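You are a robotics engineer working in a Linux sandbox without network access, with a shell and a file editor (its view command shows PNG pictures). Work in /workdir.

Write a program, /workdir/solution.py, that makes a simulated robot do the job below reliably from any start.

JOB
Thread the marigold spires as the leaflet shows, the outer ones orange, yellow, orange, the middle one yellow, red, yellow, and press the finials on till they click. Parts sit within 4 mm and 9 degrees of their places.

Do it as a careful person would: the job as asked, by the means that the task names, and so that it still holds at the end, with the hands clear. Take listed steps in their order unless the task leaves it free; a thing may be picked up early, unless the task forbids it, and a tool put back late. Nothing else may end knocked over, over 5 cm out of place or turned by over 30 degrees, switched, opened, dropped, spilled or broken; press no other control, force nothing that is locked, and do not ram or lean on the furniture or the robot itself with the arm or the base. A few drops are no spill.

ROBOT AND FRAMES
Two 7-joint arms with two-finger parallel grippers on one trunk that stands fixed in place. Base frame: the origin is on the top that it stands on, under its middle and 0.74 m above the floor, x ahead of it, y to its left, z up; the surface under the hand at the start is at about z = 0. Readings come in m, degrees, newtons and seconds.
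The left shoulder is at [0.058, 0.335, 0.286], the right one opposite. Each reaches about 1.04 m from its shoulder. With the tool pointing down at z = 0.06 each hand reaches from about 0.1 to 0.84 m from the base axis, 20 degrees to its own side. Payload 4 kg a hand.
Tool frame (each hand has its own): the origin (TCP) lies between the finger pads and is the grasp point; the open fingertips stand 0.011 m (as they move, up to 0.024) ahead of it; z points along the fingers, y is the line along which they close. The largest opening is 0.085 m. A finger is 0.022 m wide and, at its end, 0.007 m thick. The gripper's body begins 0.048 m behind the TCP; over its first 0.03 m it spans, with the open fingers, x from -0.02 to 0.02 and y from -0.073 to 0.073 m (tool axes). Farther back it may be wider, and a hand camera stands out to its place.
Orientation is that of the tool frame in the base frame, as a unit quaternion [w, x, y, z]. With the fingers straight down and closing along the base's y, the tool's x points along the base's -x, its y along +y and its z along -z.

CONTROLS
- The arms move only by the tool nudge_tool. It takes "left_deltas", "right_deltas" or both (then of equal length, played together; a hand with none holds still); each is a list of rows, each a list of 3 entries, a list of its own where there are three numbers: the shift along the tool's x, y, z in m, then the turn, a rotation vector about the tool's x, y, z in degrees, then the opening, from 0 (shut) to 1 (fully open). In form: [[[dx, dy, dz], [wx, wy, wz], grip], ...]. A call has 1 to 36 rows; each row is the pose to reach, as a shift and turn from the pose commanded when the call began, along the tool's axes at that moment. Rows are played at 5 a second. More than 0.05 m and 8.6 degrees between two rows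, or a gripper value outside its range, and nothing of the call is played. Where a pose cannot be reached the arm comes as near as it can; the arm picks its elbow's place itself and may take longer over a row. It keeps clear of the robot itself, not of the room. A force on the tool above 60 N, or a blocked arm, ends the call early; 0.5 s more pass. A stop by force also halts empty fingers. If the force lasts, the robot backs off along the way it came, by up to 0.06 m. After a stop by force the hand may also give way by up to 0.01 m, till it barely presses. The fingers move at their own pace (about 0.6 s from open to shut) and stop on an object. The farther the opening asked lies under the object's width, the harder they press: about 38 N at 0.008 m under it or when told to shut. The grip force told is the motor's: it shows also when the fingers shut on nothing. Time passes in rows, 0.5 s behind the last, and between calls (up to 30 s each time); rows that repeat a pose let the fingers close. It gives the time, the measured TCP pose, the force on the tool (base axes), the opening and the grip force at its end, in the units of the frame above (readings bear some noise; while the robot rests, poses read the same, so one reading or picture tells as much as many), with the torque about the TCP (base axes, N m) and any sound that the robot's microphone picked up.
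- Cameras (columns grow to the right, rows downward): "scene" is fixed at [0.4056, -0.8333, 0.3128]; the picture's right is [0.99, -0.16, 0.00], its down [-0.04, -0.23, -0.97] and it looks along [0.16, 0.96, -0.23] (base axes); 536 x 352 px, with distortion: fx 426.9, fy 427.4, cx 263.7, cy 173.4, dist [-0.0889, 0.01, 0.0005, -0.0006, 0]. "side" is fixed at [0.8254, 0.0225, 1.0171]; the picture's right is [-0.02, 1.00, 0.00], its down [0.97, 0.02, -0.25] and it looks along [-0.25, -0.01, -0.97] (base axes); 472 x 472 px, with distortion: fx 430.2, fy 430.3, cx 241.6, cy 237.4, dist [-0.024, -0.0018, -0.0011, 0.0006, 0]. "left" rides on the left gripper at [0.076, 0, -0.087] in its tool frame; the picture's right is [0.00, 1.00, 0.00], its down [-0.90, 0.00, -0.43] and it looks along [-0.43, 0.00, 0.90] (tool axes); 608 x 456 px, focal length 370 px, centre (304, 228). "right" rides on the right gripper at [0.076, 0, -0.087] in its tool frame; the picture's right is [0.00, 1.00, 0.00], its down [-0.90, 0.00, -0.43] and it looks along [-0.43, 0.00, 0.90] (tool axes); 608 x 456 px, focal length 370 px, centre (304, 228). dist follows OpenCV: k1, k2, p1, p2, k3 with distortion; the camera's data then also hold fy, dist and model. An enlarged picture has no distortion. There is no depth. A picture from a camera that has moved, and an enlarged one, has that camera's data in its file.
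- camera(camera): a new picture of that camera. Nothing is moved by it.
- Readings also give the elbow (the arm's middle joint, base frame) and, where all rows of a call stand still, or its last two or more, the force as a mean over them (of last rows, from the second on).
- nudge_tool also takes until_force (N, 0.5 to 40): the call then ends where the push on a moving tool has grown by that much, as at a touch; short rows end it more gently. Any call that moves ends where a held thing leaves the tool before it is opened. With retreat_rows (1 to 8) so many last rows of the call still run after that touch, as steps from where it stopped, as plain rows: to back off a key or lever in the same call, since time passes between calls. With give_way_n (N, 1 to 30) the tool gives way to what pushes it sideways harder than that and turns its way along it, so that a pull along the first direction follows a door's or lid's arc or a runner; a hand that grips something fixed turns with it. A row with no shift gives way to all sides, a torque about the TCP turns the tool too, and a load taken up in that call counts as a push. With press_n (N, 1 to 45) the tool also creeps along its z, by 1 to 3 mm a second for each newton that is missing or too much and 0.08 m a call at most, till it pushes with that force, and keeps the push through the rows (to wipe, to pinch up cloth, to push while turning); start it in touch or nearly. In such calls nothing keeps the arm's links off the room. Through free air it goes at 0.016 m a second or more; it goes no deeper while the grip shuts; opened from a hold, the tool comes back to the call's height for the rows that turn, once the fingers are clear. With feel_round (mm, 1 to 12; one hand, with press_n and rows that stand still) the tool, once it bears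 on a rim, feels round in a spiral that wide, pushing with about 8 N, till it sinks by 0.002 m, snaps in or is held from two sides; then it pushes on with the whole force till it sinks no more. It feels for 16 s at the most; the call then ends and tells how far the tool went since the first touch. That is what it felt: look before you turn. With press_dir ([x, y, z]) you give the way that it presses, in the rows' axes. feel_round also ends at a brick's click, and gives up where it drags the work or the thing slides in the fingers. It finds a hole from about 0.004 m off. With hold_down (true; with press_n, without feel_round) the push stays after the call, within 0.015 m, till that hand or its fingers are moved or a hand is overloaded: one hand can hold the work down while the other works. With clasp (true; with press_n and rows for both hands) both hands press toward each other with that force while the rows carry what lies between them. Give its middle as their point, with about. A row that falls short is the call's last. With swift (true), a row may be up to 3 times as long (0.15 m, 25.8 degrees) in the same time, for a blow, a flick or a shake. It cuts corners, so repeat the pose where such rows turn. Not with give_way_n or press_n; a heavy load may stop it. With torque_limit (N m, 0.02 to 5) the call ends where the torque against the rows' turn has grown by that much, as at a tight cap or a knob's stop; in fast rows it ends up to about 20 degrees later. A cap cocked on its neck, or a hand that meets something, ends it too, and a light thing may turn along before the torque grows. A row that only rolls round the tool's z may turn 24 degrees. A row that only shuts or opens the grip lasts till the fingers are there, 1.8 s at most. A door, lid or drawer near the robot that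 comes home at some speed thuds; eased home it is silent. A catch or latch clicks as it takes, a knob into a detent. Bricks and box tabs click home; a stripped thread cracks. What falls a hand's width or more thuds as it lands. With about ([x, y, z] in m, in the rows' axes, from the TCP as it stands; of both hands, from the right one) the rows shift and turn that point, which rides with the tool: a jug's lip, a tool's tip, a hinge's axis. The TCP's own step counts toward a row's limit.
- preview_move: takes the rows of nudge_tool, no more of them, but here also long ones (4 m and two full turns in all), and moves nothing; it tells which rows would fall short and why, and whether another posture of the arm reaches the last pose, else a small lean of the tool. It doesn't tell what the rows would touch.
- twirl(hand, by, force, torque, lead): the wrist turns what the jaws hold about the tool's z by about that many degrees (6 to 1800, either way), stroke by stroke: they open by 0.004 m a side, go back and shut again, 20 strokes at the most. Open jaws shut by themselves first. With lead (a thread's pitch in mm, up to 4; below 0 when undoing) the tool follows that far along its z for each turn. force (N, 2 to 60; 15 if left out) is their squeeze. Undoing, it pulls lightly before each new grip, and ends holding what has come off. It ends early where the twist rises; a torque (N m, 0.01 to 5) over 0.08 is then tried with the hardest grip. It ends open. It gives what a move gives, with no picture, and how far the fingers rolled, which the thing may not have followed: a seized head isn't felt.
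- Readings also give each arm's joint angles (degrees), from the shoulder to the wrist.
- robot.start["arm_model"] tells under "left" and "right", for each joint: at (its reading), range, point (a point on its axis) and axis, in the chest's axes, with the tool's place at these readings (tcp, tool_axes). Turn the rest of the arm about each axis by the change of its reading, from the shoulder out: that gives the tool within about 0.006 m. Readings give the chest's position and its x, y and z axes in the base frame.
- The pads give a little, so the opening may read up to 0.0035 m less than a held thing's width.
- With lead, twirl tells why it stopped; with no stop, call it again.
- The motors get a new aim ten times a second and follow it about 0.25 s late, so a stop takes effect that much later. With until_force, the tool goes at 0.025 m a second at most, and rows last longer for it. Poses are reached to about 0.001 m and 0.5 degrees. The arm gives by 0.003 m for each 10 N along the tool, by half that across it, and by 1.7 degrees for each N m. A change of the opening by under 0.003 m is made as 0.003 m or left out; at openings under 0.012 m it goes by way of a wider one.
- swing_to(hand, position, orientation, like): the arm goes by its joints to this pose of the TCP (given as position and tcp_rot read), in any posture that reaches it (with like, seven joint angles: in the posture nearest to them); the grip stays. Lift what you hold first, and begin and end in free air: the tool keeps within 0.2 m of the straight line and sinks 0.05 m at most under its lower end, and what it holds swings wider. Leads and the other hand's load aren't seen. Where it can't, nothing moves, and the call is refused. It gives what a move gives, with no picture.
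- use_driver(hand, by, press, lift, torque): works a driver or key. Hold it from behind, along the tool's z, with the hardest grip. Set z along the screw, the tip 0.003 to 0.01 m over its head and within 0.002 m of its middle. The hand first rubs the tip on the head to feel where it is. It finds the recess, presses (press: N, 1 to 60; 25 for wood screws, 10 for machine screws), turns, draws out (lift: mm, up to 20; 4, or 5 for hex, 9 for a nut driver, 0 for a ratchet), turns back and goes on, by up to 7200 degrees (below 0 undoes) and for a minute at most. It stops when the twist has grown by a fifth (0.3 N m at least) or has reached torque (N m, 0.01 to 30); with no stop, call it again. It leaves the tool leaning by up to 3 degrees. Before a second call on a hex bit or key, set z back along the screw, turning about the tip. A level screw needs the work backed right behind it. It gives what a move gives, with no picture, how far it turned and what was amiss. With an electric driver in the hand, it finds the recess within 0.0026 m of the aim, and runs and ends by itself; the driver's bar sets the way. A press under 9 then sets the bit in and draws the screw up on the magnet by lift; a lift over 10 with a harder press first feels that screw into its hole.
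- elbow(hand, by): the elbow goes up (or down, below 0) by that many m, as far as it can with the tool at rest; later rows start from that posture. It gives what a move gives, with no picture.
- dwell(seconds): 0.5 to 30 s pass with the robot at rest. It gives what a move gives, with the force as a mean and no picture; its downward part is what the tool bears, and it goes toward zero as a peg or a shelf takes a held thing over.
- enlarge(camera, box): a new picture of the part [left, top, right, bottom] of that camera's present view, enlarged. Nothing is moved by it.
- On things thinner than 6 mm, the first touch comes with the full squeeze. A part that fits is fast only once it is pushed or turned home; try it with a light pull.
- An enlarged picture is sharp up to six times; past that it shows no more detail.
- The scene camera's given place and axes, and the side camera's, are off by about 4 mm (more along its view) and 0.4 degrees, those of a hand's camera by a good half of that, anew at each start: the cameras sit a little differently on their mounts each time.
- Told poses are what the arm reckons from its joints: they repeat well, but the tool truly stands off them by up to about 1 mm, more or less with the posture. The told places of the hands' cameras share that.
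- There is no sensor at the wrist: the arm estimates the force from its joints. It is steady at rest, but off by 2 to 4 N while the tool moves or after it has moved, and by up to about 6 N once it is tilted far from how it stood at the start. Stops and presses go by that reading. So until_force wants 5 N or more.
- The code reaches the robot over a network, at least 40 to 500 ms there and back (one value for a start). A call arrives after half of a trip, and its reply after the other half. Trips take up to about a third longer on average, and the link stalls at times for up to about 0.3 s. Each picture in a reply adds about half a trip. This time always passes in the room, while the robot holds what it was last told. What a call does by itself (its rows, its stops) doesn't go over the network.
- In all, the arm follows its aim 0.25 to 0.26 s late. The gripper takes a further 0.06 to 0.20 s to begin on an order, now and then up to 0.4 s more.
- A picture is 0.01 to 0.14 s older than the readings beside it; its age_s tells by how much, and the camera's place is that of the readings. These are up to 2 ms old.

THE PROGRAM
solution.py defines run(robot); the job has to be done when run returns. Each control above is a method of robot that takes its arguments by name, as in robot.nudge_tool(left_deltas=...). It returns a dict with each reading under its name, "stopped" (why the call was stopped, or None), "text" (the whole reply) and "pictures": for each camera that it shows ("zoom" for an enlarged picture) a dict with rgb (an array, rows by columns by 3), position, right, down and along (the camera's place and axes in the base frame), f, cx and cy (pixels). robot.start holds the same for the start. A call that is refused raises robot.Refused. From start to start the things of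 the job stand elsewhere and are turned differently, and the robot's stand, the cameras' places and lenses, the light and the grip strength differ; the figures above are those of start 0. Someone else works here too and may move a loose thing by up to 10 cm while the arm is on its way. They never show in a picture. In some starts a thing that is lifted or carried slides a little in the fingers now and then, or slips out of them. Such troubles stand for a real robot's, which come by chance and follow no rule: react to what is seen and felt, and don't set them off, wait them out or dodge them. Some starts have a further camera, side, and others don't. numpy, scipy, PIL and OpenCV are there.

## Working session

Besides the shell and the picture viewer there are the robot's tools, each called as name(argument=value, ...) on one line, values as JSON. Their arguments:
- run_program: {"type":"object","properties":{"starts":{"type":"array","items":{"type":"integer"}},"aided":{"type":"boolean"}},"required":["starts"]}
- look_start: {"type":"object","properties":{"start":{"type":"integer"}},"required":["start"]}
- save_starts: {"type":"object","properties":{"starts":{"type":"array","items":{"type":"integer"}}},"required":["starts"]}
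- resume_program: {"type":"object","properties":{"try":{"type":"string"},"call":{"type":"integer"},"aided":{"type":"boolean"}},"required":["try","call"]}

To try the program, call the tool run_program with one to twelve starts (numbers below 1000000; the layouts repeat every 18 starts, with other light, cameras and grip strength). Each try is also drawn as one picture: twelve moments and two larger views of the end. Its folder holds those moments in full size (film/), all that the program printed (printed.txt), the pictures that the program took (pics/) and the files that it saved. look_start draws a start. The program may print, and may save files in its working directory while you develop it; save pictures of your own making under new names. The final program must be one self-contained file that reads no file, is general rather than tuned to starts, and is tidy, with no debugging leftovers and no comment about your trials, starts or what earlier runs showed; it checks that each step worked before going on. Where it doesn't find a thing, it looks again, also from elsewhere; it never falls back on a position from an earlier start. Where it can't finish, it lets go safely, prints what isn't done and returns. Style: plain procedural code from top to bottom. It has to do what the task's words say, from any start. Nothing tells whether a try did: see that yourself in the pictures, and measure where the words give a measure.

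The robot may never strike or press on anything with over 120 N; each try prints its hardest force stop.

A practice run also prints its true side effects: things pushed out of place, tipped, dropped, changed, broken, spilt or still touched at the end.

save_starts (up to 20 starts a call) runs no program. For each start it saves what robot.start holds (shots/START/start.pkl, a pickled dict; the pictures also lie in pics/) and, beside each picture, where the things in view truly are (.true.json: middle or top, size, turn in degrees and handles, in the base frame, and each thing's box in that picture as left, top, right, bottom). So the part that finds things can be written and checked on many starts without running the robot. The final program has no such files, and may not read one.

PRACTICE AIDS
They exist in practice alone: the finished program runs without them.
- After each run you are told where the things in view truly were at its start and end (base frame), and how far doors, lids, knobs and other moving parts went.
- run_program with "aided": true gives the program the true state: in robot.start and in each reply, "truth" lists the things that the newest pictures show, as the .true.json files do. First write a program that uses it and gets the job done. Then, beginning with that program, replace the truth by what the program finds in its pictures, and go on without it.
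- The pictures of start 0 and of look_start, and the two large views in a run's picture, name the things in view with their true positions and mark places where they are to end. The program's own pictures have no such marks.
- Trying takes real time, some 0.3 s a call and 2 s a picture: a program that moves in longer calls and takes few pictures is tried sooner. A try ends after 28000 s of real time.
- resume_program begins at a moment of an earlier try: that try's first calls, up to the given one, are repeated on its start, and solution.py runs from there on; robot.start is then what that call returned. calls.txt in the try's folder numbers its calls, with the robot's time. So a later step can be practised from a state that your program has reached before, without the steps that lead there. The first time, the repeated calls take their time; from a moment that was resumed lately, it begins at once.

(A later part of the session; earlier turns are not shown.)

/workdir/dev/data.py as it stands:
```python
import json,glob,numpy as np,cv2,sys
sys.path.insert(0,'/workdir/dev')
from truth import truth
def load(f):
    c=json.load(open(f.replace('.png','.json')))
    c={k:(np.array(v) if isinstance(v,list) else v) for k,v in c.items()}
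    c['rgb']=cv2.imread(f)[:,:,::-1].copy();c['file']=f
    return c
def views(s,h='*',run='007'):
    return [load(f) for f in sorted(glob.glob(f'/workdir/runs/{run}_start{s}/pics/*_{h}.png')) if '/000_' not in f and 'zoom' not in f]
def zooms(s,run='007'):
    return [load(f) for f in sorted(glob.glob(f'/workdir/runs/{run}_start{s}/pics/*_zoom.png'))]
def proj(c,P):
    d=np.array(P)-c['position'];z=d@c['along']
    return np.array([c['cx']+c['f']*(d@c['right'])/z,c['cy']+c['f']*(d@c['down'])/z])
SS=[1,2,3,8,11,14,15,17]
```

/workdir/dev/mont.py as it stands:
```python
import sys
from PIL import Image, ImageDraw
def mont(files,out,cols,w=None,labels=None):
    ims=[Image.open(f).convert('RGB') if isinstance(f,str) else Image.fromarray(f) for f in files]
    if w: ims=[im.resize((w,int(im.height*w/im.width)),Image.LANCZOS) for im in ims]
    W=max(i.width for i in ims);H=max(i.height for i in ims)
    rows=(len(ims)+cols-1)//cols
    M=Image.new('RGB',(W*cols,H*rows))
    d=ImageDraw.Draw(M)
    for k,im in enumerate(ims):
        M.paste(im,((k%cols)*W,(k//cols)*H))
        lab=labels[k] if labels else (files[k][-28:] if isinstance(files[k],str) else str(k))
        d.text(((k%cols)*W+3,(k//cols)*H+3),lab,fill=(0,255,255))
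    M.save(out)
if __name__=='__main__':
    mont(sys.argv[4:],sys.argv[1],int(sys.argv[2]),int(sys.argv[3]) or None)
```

```bash
cd /workdir; cat dev/p4_move.py dev/p5_look.py
```

```text
# ---------------------------------------------------------------- moving and looking

def pose_of(job, hand):
    w, x, y, z = job.reading[hand + "_tcp_rot"]
    return np.array(job.reading[hand + "_position"]), Rotation.from_quat([x, y, z, w]).as_matrix()


def rows_for(job, hand, poses):
    place, axes = pose_of(job, hand)
    return [[((position - place) @ axes).tolist(),
             Rotation.from_matrix(axes.T @ rotation).as_rotvec(degrees=True).tolist(), job.grip[hand]]
            for position, rotation in poses]


def move(job, ways, **guard):
    """Takes each hand named along its poses. False if the robot stopped or fell short."""
    count = max(len(poses) for poses in ways.values())
    for first in range(0, count, 22):
        picks = range(first, min(first + 22, count))
        piece = {hand: [poses[min(i, len(poses) - 1)] for i in picks] for hand, poses in ways.items()}
        job.reading = job.robot.nudge_tool(
            **{hand + "_deltas": rows_for(job, hand, poses) for hand, poses in piece.items()}, **guard)
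        job.heard += str(job.reading.get("heard", ""))
        for hand, poses in piece.items():  # dev
            log("move", hand, len(poses), poses[-1][0], "err", ((pose_of(job, hand)[0] - poses[-1][0]) * 1000).round(1), round(turn_between(pose_of(job, hand)[1], poses[-1][1]), 1), "F", job.reading[hand + "_ft_force"], job.reading[hand + "_opening"], job.reading[hand + "_finger_force"], np.round(job.reading[hand + "_joint angles"]).astype(int), [line[:110] for line in job.reading["text"].split("\n") if not line.startswith(("left_", "right_", "chest", "time")) and "joints allow" not in line] or "", "t=%.0f" % job.reading["time"])  # dev
        if job.reading["stopped"] or any(np.linalg.norm(pose_of(job, hand)[0] - poses[-1][0]) > 0.005
                                         or turn_between(pose_of(job, hand)[1], poses[-1][1]) > 2
                                         for hand, poses in piece.items()):
            return False
    return True


def go(job, hand, goal, step=0.03, **guard):
    """A straight move that settles at its end."""
    return move(job, {hand: sweep(pose_of(job, hand), goal, step=step) + [goal]}, **guard)


def feel_to(job, hand, goal):
    """A slow straight move that ends at a touch; False if it did."""
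    return move(job, {hand: sweep(pose_of(job, hand), goal, step=0.005)}, until_force=6.5)


def set_fingers(job, hand, opening):
    job.grip[hand] = opening
    move(job, {hand: [pose_of(job, hand)] * 4})


def raise_elbow(job, hand):
    """Brings the elbow back up where it has drifted sideways."""
    position, rotation = pose_of(job, hand)
    highest = arm_posture(hand, position[None], rotation[None])[1][0]
    if np.linalg.norm(job.reading[hand + "_elbow"] - highest) > 0.05:
        log("elbow off", np.linalg.norm(job.reading[hand + "_elbow"] - highest))  # dev
        job.reading = job.robot.elbow(hand=hand, by=0.3)
        log("elbow now", np.linalg.norm(job.reading[hand + "_elbow"] - highest), np.round(job.reading[hand + "_joint angles"]).astype(int), (pose_of(job, hand)[0] - position) * 1000, job.reading["stopped"], "t=%.0f" % job.reading["time"])  # dev


def travel(job, hand, goal, ignore=None, then=()):
    """Goes to the goal by a free way, if the arm can follow it and reach the poses after it.

    Gives None where there is no such way and nothing has moved, else whether the hand arrived.
    """
    raise_elbow(job, hand)
    for way in itertools.islice(routes(job, hand, goal, ignore), 3):
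        poses = way[:0:-(len(way) // 30 + 1)][::-1] + list(then)
        verdict = job.robot.preview_move(**{hand + "_deltas": rows_for(job, hand, poses or way)})["text"]
        if "every row is in reach" in verdict:
            return move(job, {hand: way})
        log("preview", hand, goal[0], verdict[:300])  # dev
    log("no way", hand, goal[0])  # dev
    return None


def travel_to_any(job, hand, options, ignore=None):
    """Travels to the first pose of the first option that can be reached. Gives that option on arrival."""
    for poses in options[:6]:
        arrived = travel(job, hand, poses[0], ignore, poses[1:])
        if arrived is not None:
            return poses if arrived else None
    return None


def survey_pose(hand, place, variant=0):
    """A pose of the survey; later variants look from a little elsewhere."""
    sign = (0, 1, -1)[variant % 3]
    position = (np.array(place[:3]) + sign * np.array([-0.02, 0.015, 0])) * SIDES[hand]
    return position, pointing_down(180 + 25 * sign, place[3])


def rest(job, hand):
    """Takes the hand up and aside."""
    travel(job, hand, survey_pose(hand, SURVEY[0]))
    swing_to_rest(job, hand)


def swing_to_rest(job, hand):
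    """Straight up, then by the joints to the resting pose with the elbow up and the wrist in mid-range."""
    move(job, {hand: sweep(pose_of(job, hand), shifted(pose_of(job, hand), max(0.41 - pose_of(job, hand)[0][2], 0) * UP))})
    position, rotation = survey_pose(hand, SURVEY[0])
    x, y, z, w = Rotation.from_matrix(rotation).as_quat().tolist()
    job.reading = job.robot.swing_to(hand=hand, position=position.tolist(), orientation=[w, x, y, z], like=ELBOW_UP)
    log("swing", hand, pose_of(job, hand)[0] - position, job.reading[hand + "_joint angles"], job.reading["stopped"])  # dev


def take_turn(job, hand):
    """Makes this the working hand and gets the other one out of its way."""
    if job.hand not in (None, hand):
        rest(job, job.hand)
    job.hand = hand


def developed(job, hand, pic):
    """The picture with its colours balanced and its camera's place corrected."""
    pic = dict(pic, **{key: np.array(pic[key]) for key in ("position", "right", "down", "along")})
    pic["axes"] = np.column_stack([pic["right"], pic["down"], pic["along"]])
    pic["position"] = pic["position"] + pic["axes"] @ job.camera_error.get(hand, np.zeros(3))
    pic["image"] = (pic["rgb"] * job.gains[hand]).astype(np.float32)
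    return pic


def close_up(job, hand, point, field):
    """An enlarged picture of that width of field around the point."""
    place, axes = pose_of(job, hand)
    lens = job.lenses[hand]
    centre = project(lens, (point - place) @ axes)
    size = np.array(lens["rgb"].shape[1::-1])
    half = size / 2 * np.clip(field / pixel_size(lens, (point - place) @ axes) / size[0], 1 / 6, 1)
    centre = np.clip(centre, half, size - half)
    frame = np.round([*(centre - half), *(centre + half)]).astype(int).tolist()
    reply = job.robot.enlarge(camera=hand, box=frame)
    job.truth = reply.get("truth")  # dev
    return developed(job, hand, reply["pictures"]["zoom"])


def lens_in_tool(job, hand):
    """The hand camera's data in tool axes."""
    place, axes = pose_of(job, hand)
    pic = job.robot.start["pictures"][hand]
    return dict(pic, position=(pic["position"] - place) @ axes,
                **{key: pic[key] @ axes for key in ("right", "down", "along")})


# ---------------------------------------------------------------- finding things

def survey(job):
    """Looks the bench over from above and notes the plinth, the mats, the leaflet and the loose parts."""
    if job.hand is not None:
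        rest(job, job.hand)
    for hand in HANDS:
        if job.held is None or hand != job.hand:
            job.grip[hand] = 1.0
    shots = {hand: [] for hand in HANDS}
    for place in SURVEY[1:] + SURVEY[:1]:
        poses = {hand: survey_pose(hand, place, job.surveys * (place != SURVEY[0])) for hand in HANDS}
        move(job, {hand: sweep(pose_of(job, hand), poses[hand]) + [poses[hand]] for hand in HANDS})
        for hand in HANDS:
            shots[hand].append(job.robot.camera(camera=hand)["pictures"][hand])
    job.surveys += 1
    for hand in HANDS:
        if hand not in job.gains:
            job.gains[hand] = colour_gains(shots[hand])
    pics = [developed(job, hand, pic) for hand in HANDS for pic in shots[hand]]
    plinth = spot_plinth(pics)
    if plinth is not None:
        note_plinth(job, plinth)
    if job.plinth is not None:
        job.leaflet = spot_leaflet(pics, job.plinth) or job.leaflet
    if job.leaflet is not None:
        job.mats = job.mats if len(job.mats) == 2 else spot_mats(pics)
        job.parts = [part for part in spot_parts(pics, job.leaflet)
                     if all(np.linalg.norm((part["foot"] - rod["tip"])[:2]) > 0.032 for rod in job.rods)]
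    log("survey", [(part["kind"], part["foot"][:2].round(3).tolist(), round(float(part["score"]), 2)) for part in job.parts])  # dev


def note_plinth(job, plinth):
    """Takes over the plinth's place; the rods keep their order."""
    lengthwise = plinth["axes"][:, 0]
    if job.plinth is not None and lengthwise @ (job.rods[2]["tip"] - job.rods[0]["tip"]) < 0:
        lengthwise = -lengthwise
    job.plinth = plinth
    for step, rod in zip((-1, 0, 1), job.rods):
        rod["tip"] = plinth["centre"] * [1, 1, 0] + step * ROD_PITCH * lengthwise + ROD_TIP * UP


def sight_rod(job, hand, rod):
    """The line of sight to the rod's tip as (picture, direction), or None."""
    bare = np.clip(ROD_TIP - stack_top(rod) - 0.002, 0.008, 0.03)
    shape = dict(SHAPES["rod"], outline=np.maximum(SHAPES["rod"]["outline"], [0, -bare]))
    pic = close_up(job, hand, rod["tip"], 0.06)
    fit = fit_shape(pic, shape, [(rod["tip"], UP)], 0.015, 0.5)
    return fit and (pic, unit(fit["foot"] - pic["position"]))


def sight_planes(direction):
    """Normals of the two planes through a line of sight; a rod's flanks tell the upright one best."""
    level = unit(np.cross(direction, UP))
    return np.array([level, 0.3 * np.cross(direction, level)])


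def locate_rod(job, rod, sightings):
    """Moves the rod's tip to where the lines of sight meet. False if they don't."""
    planes = [sight_planes(direction) for _, direction in sightings]
    sides = np.concatenate([normals @ pic["position"] for normals, (pic, _) in zip(planes, sightings)])
    planes = np.concatenate(planes)
    tip = np.linalg.lstsq(planes, sides, rcond=None)[0]
    log("rod", tip, "moved", (tip - rod["tip"]) * 1000, "miss", np.abs(planes @ tip - sides).max() * 1000)  # dev
    if abs(tip[2] - ROD_TIP) > 0.005 or np.abs(planes @ tip - sides).max() > 0.001:
        return False
    rod["tip"] = tip
    return True


def calibrate(job, hand):
    """Finds how far the hand's camera sits off its told place by sighting one rod from all round."""
    rod, rows, sides = job.rods[1], [], []
    facing = azimuth(SHOULDER * SIDES[hand] - rod["tip"])
    for number, yaw in enumerate((-100, -35, 35, 100)):
        rotations = pointing_down(facing + yaw + np.array([0, 15, -15, 30, -30]), 10 * (number % 2))
        options = [[(rod["tip"] - rotation @ [0, 0.055 * (-1) ** number, 0.075], rotation)] for rotation in rotations]
        options = [poses for poses in options if np.isfinite(awkwardness(job, hand, poses, job.grip[hand])[0])]
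        sighting = travel_to_any(job, hand, options) and sight_rod(job, hand, rod)
        if sighting:
            pic, direction = sighting
            for normal in across(direction):
                rows.append([*normal[:2], *(-normal @ pic["axes"])])
                sides.append(normal @ (pic["position"] - ROD_TIP * UP))
    if len(rows) < 6:
        return False
    rows = np.vstack([rows, 0.08 * np.eye(5)[2:]])
    answer = np.linalg.lstsq(rows, sides + [0, 0, 0], rcond=None)[0]
    miss = np.abs(rows[:-3] @ answer - sides).max()
    log("calibrate", hand, len(sides), answer[:2], answer[2:] * 1000, "miss", miss * 1000)  # dev
    if miss > 0.0015:
        return False
    job.camera_error[hand] = answer[2:]
    shift = np.array([*answer[:2], ROD_TIP]) - rod["tip"]
    for rod in job.rods:
        rod["tip"] = rod["tip"] + shift
    return True


def shows_colour(pic, part):
    """Whether the picture has the part's own colour where its petals or leaves should be."""
    shape = SHAPES[part["kind"]]
    ring = np.array([[0.6, 0.8], [0.75, 0.65]]) * [shape["radius"], shape["height"]]
    pixels = project(pic, rings_of(ring, part["foot"], part["axis"])[0])
    paint = "green" if part["kind"] == "leaf" else part["kind"]
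    share = sample(paints(pic)[paint].astype(np.float32), pixels[None]).mean()
    log("   colour %.2f" % share)  # dev
    return share > 0.6


def measure(job, hand, part, known):
    """The part with its pose as a close-up shows it, or None. Unless known, it may lie any way."""
    shape, centre = SHAPES[part["kind"]], middle(part)
    axes = [part["axis"]]
    if not known and part["kind"] == "finial":
        centre = centre * [1, 1, 0] + 0.018 * UP
        axes += [heading(yaw, tilt) for yaw in range(0, 360, 20) for tilt in (87, 114, 62)]
    elif not known:
        axes += [heading(yaw, 20) for yaw in range(0, 360, 60)]
    pic = close_up(job, hand, centre + (part["kind"] != "finial") * shape["height"] / 2 * part["axis"],
                   0.075 if known else 0.11)
    guesses = [(centre - axis * shape["height"] / 2, axis) for axis in axes]
    fit = fit_shape(pic, shape, guesses, 0.01 if known else 0.022, 6 if known else 15)
    if fit is None:
        return None
    seen = dict(part, measured=True, **fit)
    log("measure", part["kind"], middle(seen), "tilt %.1f az %.0f" % (angle(seen["axis"], UP), azimuth(seen["axis"])), "truth", min([(round(1000 * float(np.linalg.norm(t["centre"] - middle(seen))), 1), ((middle(seen) - t["centre"]) * 1000).round(1).tolist(), t["tilt"]) for t in job.truth or []], default=""))  # dev
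    if np.linalg.norm(middle(seen) - centre) > 0.035 or part["kind"] != "finial" and not shows_colour(pic, seen):
        return None
    return seen


def measure_lying(job, hand, part, known):
    """Renews a loose part's pose from a close-up; a slight tilt is taken for flat. False if it isn't there."""
    seen = measure(job, hand, part, known)
    if seen is None:
        return False
    if angle(seen["axis"], UP) < 7:
        shown_at = SHAPES[part["kind"]]["outline"][:, 1].mean()
        seen.update(foot=seen["foot"] + shown_at * (seen["axis"] - UP), axis=UP)
    part.update(seen)
    return True


def measure_held(job, hand):
    """Renews the held part's pose in the fingers from a close-up."""
    pose = pose_of(job, hand)
    seen = measure(job, hand, in_base(job.held, pose), True) or measure(job, hand, in_base(job.held, pose), False)
    if seen is not None:
        job.held = in_tool(seen, pose)
        log("held", job.held["foot"] * 1000, job.held["axis"])  # dev
    return seen is not None


def inspect(job, part):
    """Brings a camera near the part and measures it, and with it any finial beside it."""
    options = []
    for hand, lean in itertools.product(HANDS, (0, 20, -42)):
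        poses = [(middle(part) - 0.12 * rotation[:, 2], rotation)
                 for rotation in pointing_down(np.arange(0, 360, 15), lean)]
        costs = awkwardness(job, hand, poses, SHAPES[part["kind"]]["open"]) + abs(lean) / 10 + 2 * (hand != job.hand)
        options += [(cost + turn_between(pose_of(job, hand)[1], pose[1]) / 150, hand, pose)
                    for cost, pose in zip(costs, poses) if np.isfinite(cost)]
    options.sort(key=lambda option: option[0])
    if not options or not get_ready(job, options[0][1]):
        return False
    job.grip[job.hand] = SHAPES[part["kind"]]["open"]
    if not travel_to_any(job, job.hand, [[pose] for _, hand, pose in options if hand == job.hand][::2]):
        return False
    for other in job.parts:
        if other["kind"] == "finial" and other is not part and not other.get("measured"):
            if np.linalg.norm(other["foot"] - part["foot"]) < 0.08:
                measure_lying(job, job.hand, other, False)
    return measure_lying(job, job.hand, part, False)


def get_ready(job, hand):
    take_turn(job, hand)
    return hand in job.camera_error or calibrate(job, hand)
```

```bash
cd /workdir; cat dev/p6_job.py
```

```text
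# ---------------------------------------------------------------- the job

def still_holding(job):
    """Whether the fingers are still held apart by the part; forgets it if not."""
    if job.held is not None:
        spare = job.reading[job.hand + "_opening"] - job.grip[job.hand] * FULL_OPENING
        if spare < 0.002 or job.reading[job.hand + "_finger_force"] < 4:
            log("LOST")  # dev
            job.held = None
    return job.held is not None


def let_go(job):
    if job.held is not None:
        opening, job.held = SHAPES[job.held["kind"]]["open"], None
        set_fingers(job, job.hand, opening)


def approach(job, part, rod):
    """Brings open fingers to just short of the part. Gives the grasp, or None."""
    shape = SHAPES[part["kind"]]
    for _ in range(3):
        options, grasp = grasps(job, part, rod), None
        for option in options[:16:2]:
            if not get_ready(job, option["hand"]):
                return None
            job.grip[job.hand] = shape["open"]
            arrived = travel(job, job.hand, backed_off(option["pose"]),
                             then=[option["pose"], shifted(option["pose"], 0.04 * UP)])
            if arrived is not None:
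                grasp = option if arrived else None
                break
        before = dict(part)
        if grasp is None or not measure_lying(job, job.hand, part, True):
            return None
        log("grasp", grasp["hand"], "slant", grasp["slant"], "direct", grasp["direct"], "cost", grasp["cost"], "z", grasp["pose"][1][:, 2], "x", grasp["pose"][1][:, 0])  # dev
        poses, bites = grasp_poses(job, part, (align(before["axis"], part["axis"]) @ grasp["pose"][1])[None])
        enough = bites[0] > shape["least_bite"] - (0.0011 if grasp["direct"] else 1)
        roomy = np.isfinite(awkwardness(job, job.hand, poses, shape["open"], part)[0])
        if enough and roomy and angle(before["axis"], part["axis"]) < 10:
            return dict(grasp, pose=poses[0])
    return None


def grip(job, part, pose):
    """Goes down round the part, shuts the fingers on it and lifts it."""
    hand = job.hand
    if not go(job, hand, backed_off(pose, 0.035)):
        return False
    feel_to(job, hand, pose)
    seen = measure(job, hand, part, True)
    if np.linalg.norm(pose_of(job, hand)[0] - pose[0]) > 0.003 or seen is None \
            or np.linalg.norm(middle(seen) - middle(part)) > 0.006:
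        go(job, hand, backed_off(pose))
        return False
    job.held = in_tool(part, pose_of(job, hand))
    job.parts = [other for other in job.parts if other is not part]
    set_fingers(job, hand, SHAPES[part["kind"]]["shut"])
    if still_holding(job):
        go(job, hand, shifted(pose_of(job, hand), 0.04 * UP))
    if still_holding(job):
        return True
    set_fingers(job, hand, SHAPES[part["kind"]]["open"])
    go(job, hand, backed_off(pose_of(job, hand)))
    return False


def lay_down(job, rod):
    """Lays the held part on a free spot of a mat, turned so that it is easy to take for the rod."""
    hand, shape = job.hand, SHAPES[job.held["kind"]]
    spots = [mat["centre"] + mat["axes"] @ [x, y, MAT[2] / 2] for mat in job.mats
             for x in (0, -0.07, 0.07) for y in (0, -0.07, 0.07)]
    spots.sort(key=lambda spot: np.linalg.norm(spot - [0.42, 0, 0]))
    spots = [spot for spot in spots if all(np.linalg.norm(middle(part) - spot) > 0.062 for part in job.parts)]
    options = []
    for spot, yaw, tilt in itertools.product(spots[:4], range(0, 360, 30), (0, 87)):
        axis = heading(yaw, tilt)
        foot = spot + (0.001 * UP if tilt == 0 else shape["radius"] * UP - axis * shape["height"] / 2)
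        start = turn(UP, yaw - azimuth(pointing_down(0) @ job.held["axis"]) * (tilt > 0)) @ pointing_down(0)
        pose = holding_at(job.held, start, foot, axis)
        poses = [shifted(pose, 0.04 * UP), pose, backed_off(pose)]
        cost = awkwardness(job, hand, poses, shape["open"]).max()
        lowest = (pose[0] + finger_corners(shape["open"]) @ pose[1].T)[:, 2].min()
        if np.isfinite(cost) and pose[1][2, 2] < -0.55 and lowest > MAT[2] - 0.001:
            part = dict(kind=job.held["kind"], foot=foot, axis=axis, score=2.0)
            options.append((cost + min([grasp["cost"] for grasp in grasps(job, part, rod)[:1]], default=99), poses, part))
    options.sort(key=lambda option: option[0])
    log("lay down", [(round(float(o[0]), 1), o[2]["foot"].round(3).tolist(), o[2]["axis"].round(2).tolist()) for o in options[:3]])  # dev
    poses = travel_to_any(job, hand, [option[1] for option in options])
    if poses is None or not still_holding(job):
        return False
    feel_to(job, hand, poses[1])
    part = in_base(job.held, pose_of(job, hand))
    let_go(job)
    go(job, hand, backed_off(pose_of(job, hand)))
    job.parts.append(dict(kind=part["kind"], foot=middle(part) * [1, 1, 0] + MAT[2] * UP, axis=UP, score=2.0))
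    return True


def line_up(job, rod):
    """Measures the held part and the rod and brings the bore just over the tip. Gives the pose to let go in."""
    hand = job.hand
    options = sorted(placings(job, hand, job.held, rod),
                     key=lambda option: option[0] + turn_between(pose_of(job, hand)[1], option[1]) / 150
                     + 5 * sum(turn_between(failed, option[1]) < 25 for failed in rod["failed"]))
    poses = travel_to_any(job, hand, [rod_poses(job.held, rod, rotation) for _, rotation in options], rod)
    if not (still_holding(job) and poses and measure_held(job, hand)):
        return None
    rotation, poses = poses[0][1], rod_poses(job.held, rod, poses[0][1])
    if turn_between(rotation, poses[0][1]) > 12:
        return None
    rod["failed"].append(rotation)
    sightings = [sight_rod(job, hand, rod)]
    sightings.append(go(job, hand, poses[1]) and sight_rod(job, hand, rod))
    if not any(sightings):
        survey(job)
    if not all(sightings) or not locate_rod(job, rod, sightings):
        return None
    for _ in range(4):
        over, last = rod_poses(job.held, rod, rotation)[2:]
        if np.linalg.norm(over[0] - pose_of(job, hand)[0]) < 0.0012 and turn_between(over[1], pose_of(job, hand)[1]) < 1.2:
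            return last if move(job, {hand: [over]}) else None
        level = shifted(over, (pose_of(job, hand)[0] - over[0])[2].clip(0) * UP)
        move(job, {hand: sweep(pose_of(job, hand), level, step=0.03) + sweep(level, over, step=0.015) + [over]})
        if not (still_holding(job) and measure_held(job, hand)):
            return None
    return None


def lower(job, rod, last):
    """Lowers the held part over the rod; False, and back above it, unless the tip has gone into the bore."""
    hand, start = job.hand, pose_of(job, job.hand)
    least_depth = 0.0035 if job.held["kind"] == "finial" else 0.012
    for _ in range(3):
        if feel_to(job, hand, last) or not still_holding(job):
            return True
        depth = rod["tip"][2] - in_base(job.held, pose_of(job, hand))["foot"][2]
        log("stopped at depth", depth * 1000)  # dev
        if job.held["kind"] == "finial" or depth < 0.003:
            break
    if depth < least_depth:
        go(job, hand, shifted(start, 0.01 * UP))
    return depth >= least_depth


def clicked(job):
    return "snap" in job.heard or "click" in job.heard


def press(job, most_force):
    """Presses down in short steps till there is a click, that force is reached or the hand sinks too far."""
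    hand, step, steps = job.hand, 0.002, 0
    height, force = pose_of(job, hand)[0][2], job.reading[hand + "_ft_force"][2]
    while (not clicked(job) and job.reading[hand + "_ft_force"][2] - force < most_force
           and pose_of(job, hand)[0][2] > height - 0.008 and steps < 20):
        move(job, {hand: [shifted(pose_of(job, hand), -step * UP)] * 2})
        steps += 1
    strain = steps * step - (height - pose_of(job, hand)[0][2])
    go(job, hand, shifted(pose_of(job, hand), max(strain, 0) * UP))


def press_with_palm(job, rod):
    """Presses a finial that sits on its rod home with the palm of the open hand."""
    hand = job.hand
    job.grip[hand] = 1.0
    options = [[(rod["tip"] + rise * UP, rotation) for rise in (0.07, -0.025)]
               for rotation in pointing_down(np.arange(0, 360, 10))]
    costs = [awkwardness(job, hand, poses, 1.0, rod).max() for poses in options]
    poses = travel_to_any(job, hand, [options[i] for i in np.argsort(costs) if np.isfinite(costs[i])])
    if poses:
        if not feel_to(job, hand, poses[1]):
            press(job, 50)
        go(job, hand, poses[0])


def put_on(job, rod):
    """Puts the held part on the rod and checks it there. If that fails, the part may still be held."""
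    hand, kind = job.hand, job.held["kind"]
    rod["failed"] = []
    for _ in range(6):
        last = line_up(job, rod)
        if not still_holding(job):
            return False
        job.heard, over = "", pose_of(job, hand)
        if last is not None and lower(job, rod, last):
            break
    else:
        return False
    seated = dict(kind=kind, foot=rod["tip"] * [1, 1, 0] + stack_top(rod) * UP, axis=UP)
    if kind == "finial":
        press(job, 28)
    job.held = None
    set_fingers(job, hand, SHAPES[kind]["open"])
    if kind != "finial":
        go(job, hand, shifted(over, 0.02 * UP))
        return shows_colour(close_up(job, hand, middle(seated), 0.1), seated)
    go(job, hand, backed_off(pose_of(job, hand)))
    seen = measure(job, hand, seated, True)
    if seen is None or np.linalg.norm(middle(seen) - middle(seated)) > 0.012:
        return False
    for _ in range(2):
        if not clicked(job):
            press_with_palm(job, rod)
    rod["clicked"] = clicked(job)
    return True


def troubles_near(job, part):
    return [failed for place, failed in job.troubles if np.linalg.norm((place - middle(part))[:2]) < 0.02]


def thread(job, kind, rod):
    """Gets one part of that kind onto the rod, looking again whenever something isn't as expected."""
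    for _ in range(10):
        parts = [part for part in job.parts if part["kind"] == kind]
        if not parts:
            survey(job)
            continue
        part = max(parts, key=lambda part: part["score"] - len(troubles_near(job, part)))
        log("=== ", kind, "rod", job.rods.index(rod) if False else rod["tip"], "from", part["foot"])  # dev
        part["failed"] = [rotation for rotation in troubles_near(job, part) if rotation is not None]
        grasp = inspect(job, part) and approach(job, part, rod)
        if not (grasp and grip(job, part, grasp["pose"])):
            job.troubles.append((middle(part), grasp["pose"][1] if grasp else None))
        elif grasp["direct"] and put_on(job, rod):
            rod["parts"].append(kind)
            return
        elif any(still_holding(job) and lay_down(job, rod) for _ in range(2)):
            continue
        if still_holding(job):
            raise Stuck(f"no place to lay down a part ({kind})")
        survey(job)
    raise Stuck(f"no part ({kind}) could be got onto its rod")


def run(robot):
    job = SimpleNamespace(
        robot=robot, reading=robot.start, heard="", hand=None, held=None, grip=dict.fromkeys(HANDS, 1.0),
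        gains={}, camera_error={}, surveys=0, troubles=[], plinth=None, leaflet=None, mats=[], parts=[],
        rods=[dict(tip=None, parts=[], clicked=False) for _ in range(3)])
    job.lenses = {hand: lens_in_tool(job, hand) for hand in HANDS}
    try:
        for hand in HANDS:
            swing_to_rest(job, hand)
        while job.leaflet is None:
            if job.surveys == 3:
                raise Stuck("the plinth or the leaflet was not found")
            survey(job)
        if STAGE == "survey": return  # dev
        for layer in LAYERS:
            for kind, rod in zip(layer, job.rods):
                thread(job, kind, rod)
    except (Stuck, robot.Refused) as reason:
        print("Stopped:", reason)
    if job.hand is not None:
        if still_holding(job) and not lay_down(job, job.rods[1]):
            feel_to(job, job.hand, shifted(pose_of(job, job.hand), (0.03 - pose_of(job, job.hand)[0][2]) * UP))
            let_go(job)
        rest(job, job.hand)
    for number, rod in enumerate(job.rods):
        missing = [layer[number] for layer in LAYERS[len(rod["parts"]):]]
        if missing or not rod["clicked"]:
            print(f"Not done on rod {number + 1}:", ", ".join(missing) or "no click was heard from the finial")
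    print("end t=%.0f surveys %d troubles %d" % (job.reading["time"], job.surveys, len(job.troubles)))  # dev
```

```bash
cd /workdir; cat dev/lib.py | head -60; cat dev/t6.py | head -60; cat dev/truth.py; grep -n "finial" runs/013_start1/log.txt | tail -30 | cut -c1-260; grep -n -E "^(plinth|mat|leaflet|survey|grasp|lay down)" runs/013_start1/log.txt | tail -14 | cut -c1-300
```

```text
import glob,sys
sys.path.insert(0,'/workdir/dev')
for _f in sorted(glob.glob('/workdir/dev/p[0-9]_*.py')): exec(compile(open(_f).read(),_f,'exec'))
from data import load,views,zooms,truth,SS
from mont import mont
np.set_printoptions(precision=4,suppress=True,linewidth=150)
def log(*a): print(*a)
def prep(p,g=(1,1,1)):
    p['image']=(p['rgb']*np.array(g)).astype(np.float32);return p
def L(run,n):
    return prep(load(glob.glob(f'/workdir/runs/{run}_*/pics/{n:03d}_*.png')[0]))
def draw(pic,shape,f,im=None):
    im=pic['rgb'].copy() if im is None else im
    if f is not None:
        for u in edge_pixels(pic,shape['outline'],f['foot'],f['axis'])[1]: cv2.circle(im,tuple(np.round(u*16).astype(int)),16,(0,255,255),-1,cv2.LINE_AA,4)
    return im
from t3 import *
import lib
lib.log=lambda *a:None
Z=zooms(0,'011');T=[t for t in truth(0) if 'marigold' in t['name'] or 'leaf' in t['name']]
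G={h:colour_gains(views(0,h,'011')[:7]) for h in HANDS}
off=dict(right=np.array([-1.323,-1.1886,-0.2807])/1e3,left=np.array([0.1791,-1.3402,4.6947])/1e3)
print(Z[0].keys())
for z in Z:
    for t in T:
        kind='leaf' if 'leaf' in t['name'] else 'orange';sh=SHAPES[kind];h='right' if kind=='leaf' else 'left'
        if t['tilt']>2: continue
        top=np.array(t['centre'])+UP*sh['height']/2
        if np.linalg.norm(project(z,top)-[304,228])>130 or np.linalg.norm(top-z['position'])>.25: continue
        p=prep(dict(z),G[h]);A=np.column_stack([p['right'],p['down'],p['along']]);p['position']=p['position']+A@off[h]
        f=fit_shape(p,sh,[(top-UP*sh['height'],UP)],.012,6)
        if not f: continue
        c=f['foot']+f['axis']*sh['height'];d=np.linalg.norm(c-p['position']);ray=unit(c-p['position'])
        hit=p['position']+ray*(top[2]-p['position'][2])/ray[2]
        # radii of each ring at the true height
        im=contrast(p,'green');R=[]
        for r in sh['outline'][:,0]:
            pts,px,nr,ou=edge_pixels(p,np.array([[r,0],[r,0]]),hit,UP);sgn=np.sign(((px-project(p,hit))*nr).sum(1))
            o,fd=edge_offsets(im,px,nr,ou,0.0007/pixel_size(p,hit));px2=px+o[:,None]*nr
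            q=on_level(p,px2,top[2]);R.append(np.median(np.linalg.norm(q-hit,axis=1)[fd])*1e3)
        print(z['file'][-12:-9],kind,'d %.3f'%d,'scale %.3f'%(d/np.linalg.norm(hit-p['position'])),'hit err',((hit-top)*1e3).round(1)[:2],'ray',ray.round(2),'R',np.round(R,2))
import json,glob,pickle,sys
import numpy as np
def truth(s):
    T={}
    for f in glob.glob(f'shots/{s}/pics/*.true.json'):
        for t in json.load(open(f))['things']:
            T[(t['name'],tuple(t['centre']))]=t
    return [T[k] for k in sorted(T)]
if __name__=='__main__':
  for s in range(18):
    d=pickle.load(open(f'shots/{s}/start.pkl','rb'))
    print('---',s,list(d['pictures']),d['left_position'],d['left_tcp_rot'],d['right_position'],d['right_tcp_rot'],d['chest position'], d['arm_model']['left']['point'][1], d['arm_model']['right']['point'][1])
    T=truth(s)
    for n in ('teak','leaf','brass','marigold'):
        print('  ',n,' '.join('%s(%.3f,%.3f,%.3f|%d,%d)'%(t['name'][0],*t['centre'],t['yaw'],t['tilt']) if n!='marigold' else '%s(%.2f,%.2f%s)'%(t['name'][0],*t['centre'][:2],'' if t['tilt']==0 and t['centre'][2]==.024 else '|%.3f %d'%(t['centre'][2],t['tilt'])) for t in T if n in t['name']))
23:survey [('yellow', [0.552, 0.282], 0.95), ('yellow', [0.397, 0.19], 0.94), ('orange', [0.557, 0.202], 0.93), ('yellow', [0.472, 0.275], 0.93), ('yellow', [0.405, 0.11], 0.93), ('leaf', [0.577, -0.283], 0.93), ('orange', [0.477, 0.195], 0.91), ('leaf', [0.37
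38:measure finial [0.6111, -0.3454, 0.01] tilt 118.3 az 8 truth (1.4, [-0.9, -0.4, -1.0], 118)
83:survey [('yellow', [0.552, 0.282], 0.96), ('yellow', [0.47, 0.275], 0.96), ('yellow', [0.397, 0.19], 0.95), ('yellow', [0.405, 0.11], 0.93), ('orange', [0.557, 0.202], 0.92), ('orange', [0.482, 0.115], 0.91), ('orange', [0.562, 0.122], 0.9), ('orange', [0.4
524:===  finial rod [0.4422, -0.2074, 0.1506] from [0.6075, -0.345, 0.008]
530:measure finial [0.6418, -0.4163, 0.0085] tilt 86.7 az 74 truth (1.6, [-0.2, -0.3, -1.5], 87)
532:measure finial [0.611, -0.3452, 0.0101] tilt 118.4 az 8 truth (1.4, [-1.0, -0.2, -0.9], 118)
536:measure finial [0.6103, -0.3455, 0.0119] tilt 118.4 az 8 truth (2.0, [-1.7, -0.5, 0.9], 118)
541:measure finial [0.6099, -0.3454, 0.0118] tilt 118.8 az 8 truth (2.3, [-2.1, -0.4, 0.8], 118)
150:grasp right slant 24 direct True cost 3.4983 z [-0.0261, -0.0003, -0.9997] x [0.9996, 0.0127, -0.0261]
202:grasp left slant 0 direct True cost 1.7603 z [0.0, 0.0, -1.0] x [0.7071, -0.7071, 0.0]
240:grasp left slant 0 direct True cost 0.1059 z [0.0, 0.0, -1.0] x [0.7071, -0.7071, 0.0]
276:grasp left slant 0 direct True cost 0.0579 z [0.0, 0.0, -1.0] x [0.7934, -0.6088, 0.0]
312:grasp left slant 0 direct True cost 1.497 z [0.0, 0.0, -1.0] x [0.7071, -0.7071, 0.0]
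348:grasp left slant 0 direct True cost 0.0999 z [0.0, 0.0, -1.0] x [0.5, -0.866, 0.0]
384:grasp left slant 0 direct True cost 0.1805 z [0.0, 0.0, -1.0] x [0.7071, -0.7071, 0.0]
420:grasp left slant 0 direct True cost 1.4807 z [0.0, 0.0, -1.0] x [0.2588, -0.9659, 0.0]
456:grasp left slant 0 direct True cost 0.1008 z [0.0, 0.0, -1.0] x [0.5, -0.866, 0.0]
497:grasp left slant 0 direct True cost 0.0024 z [0.0, 0.0, -1.0] x [0.5, -0.866, 0.0]
537:grasp right slant 144 direct False cost 19.7334 z [0.4282, 0.0631, -0.9015] x [-0.8919, -0.1315, -0.4328]
544:lay down []
545:lay down []
546:lay down []
```

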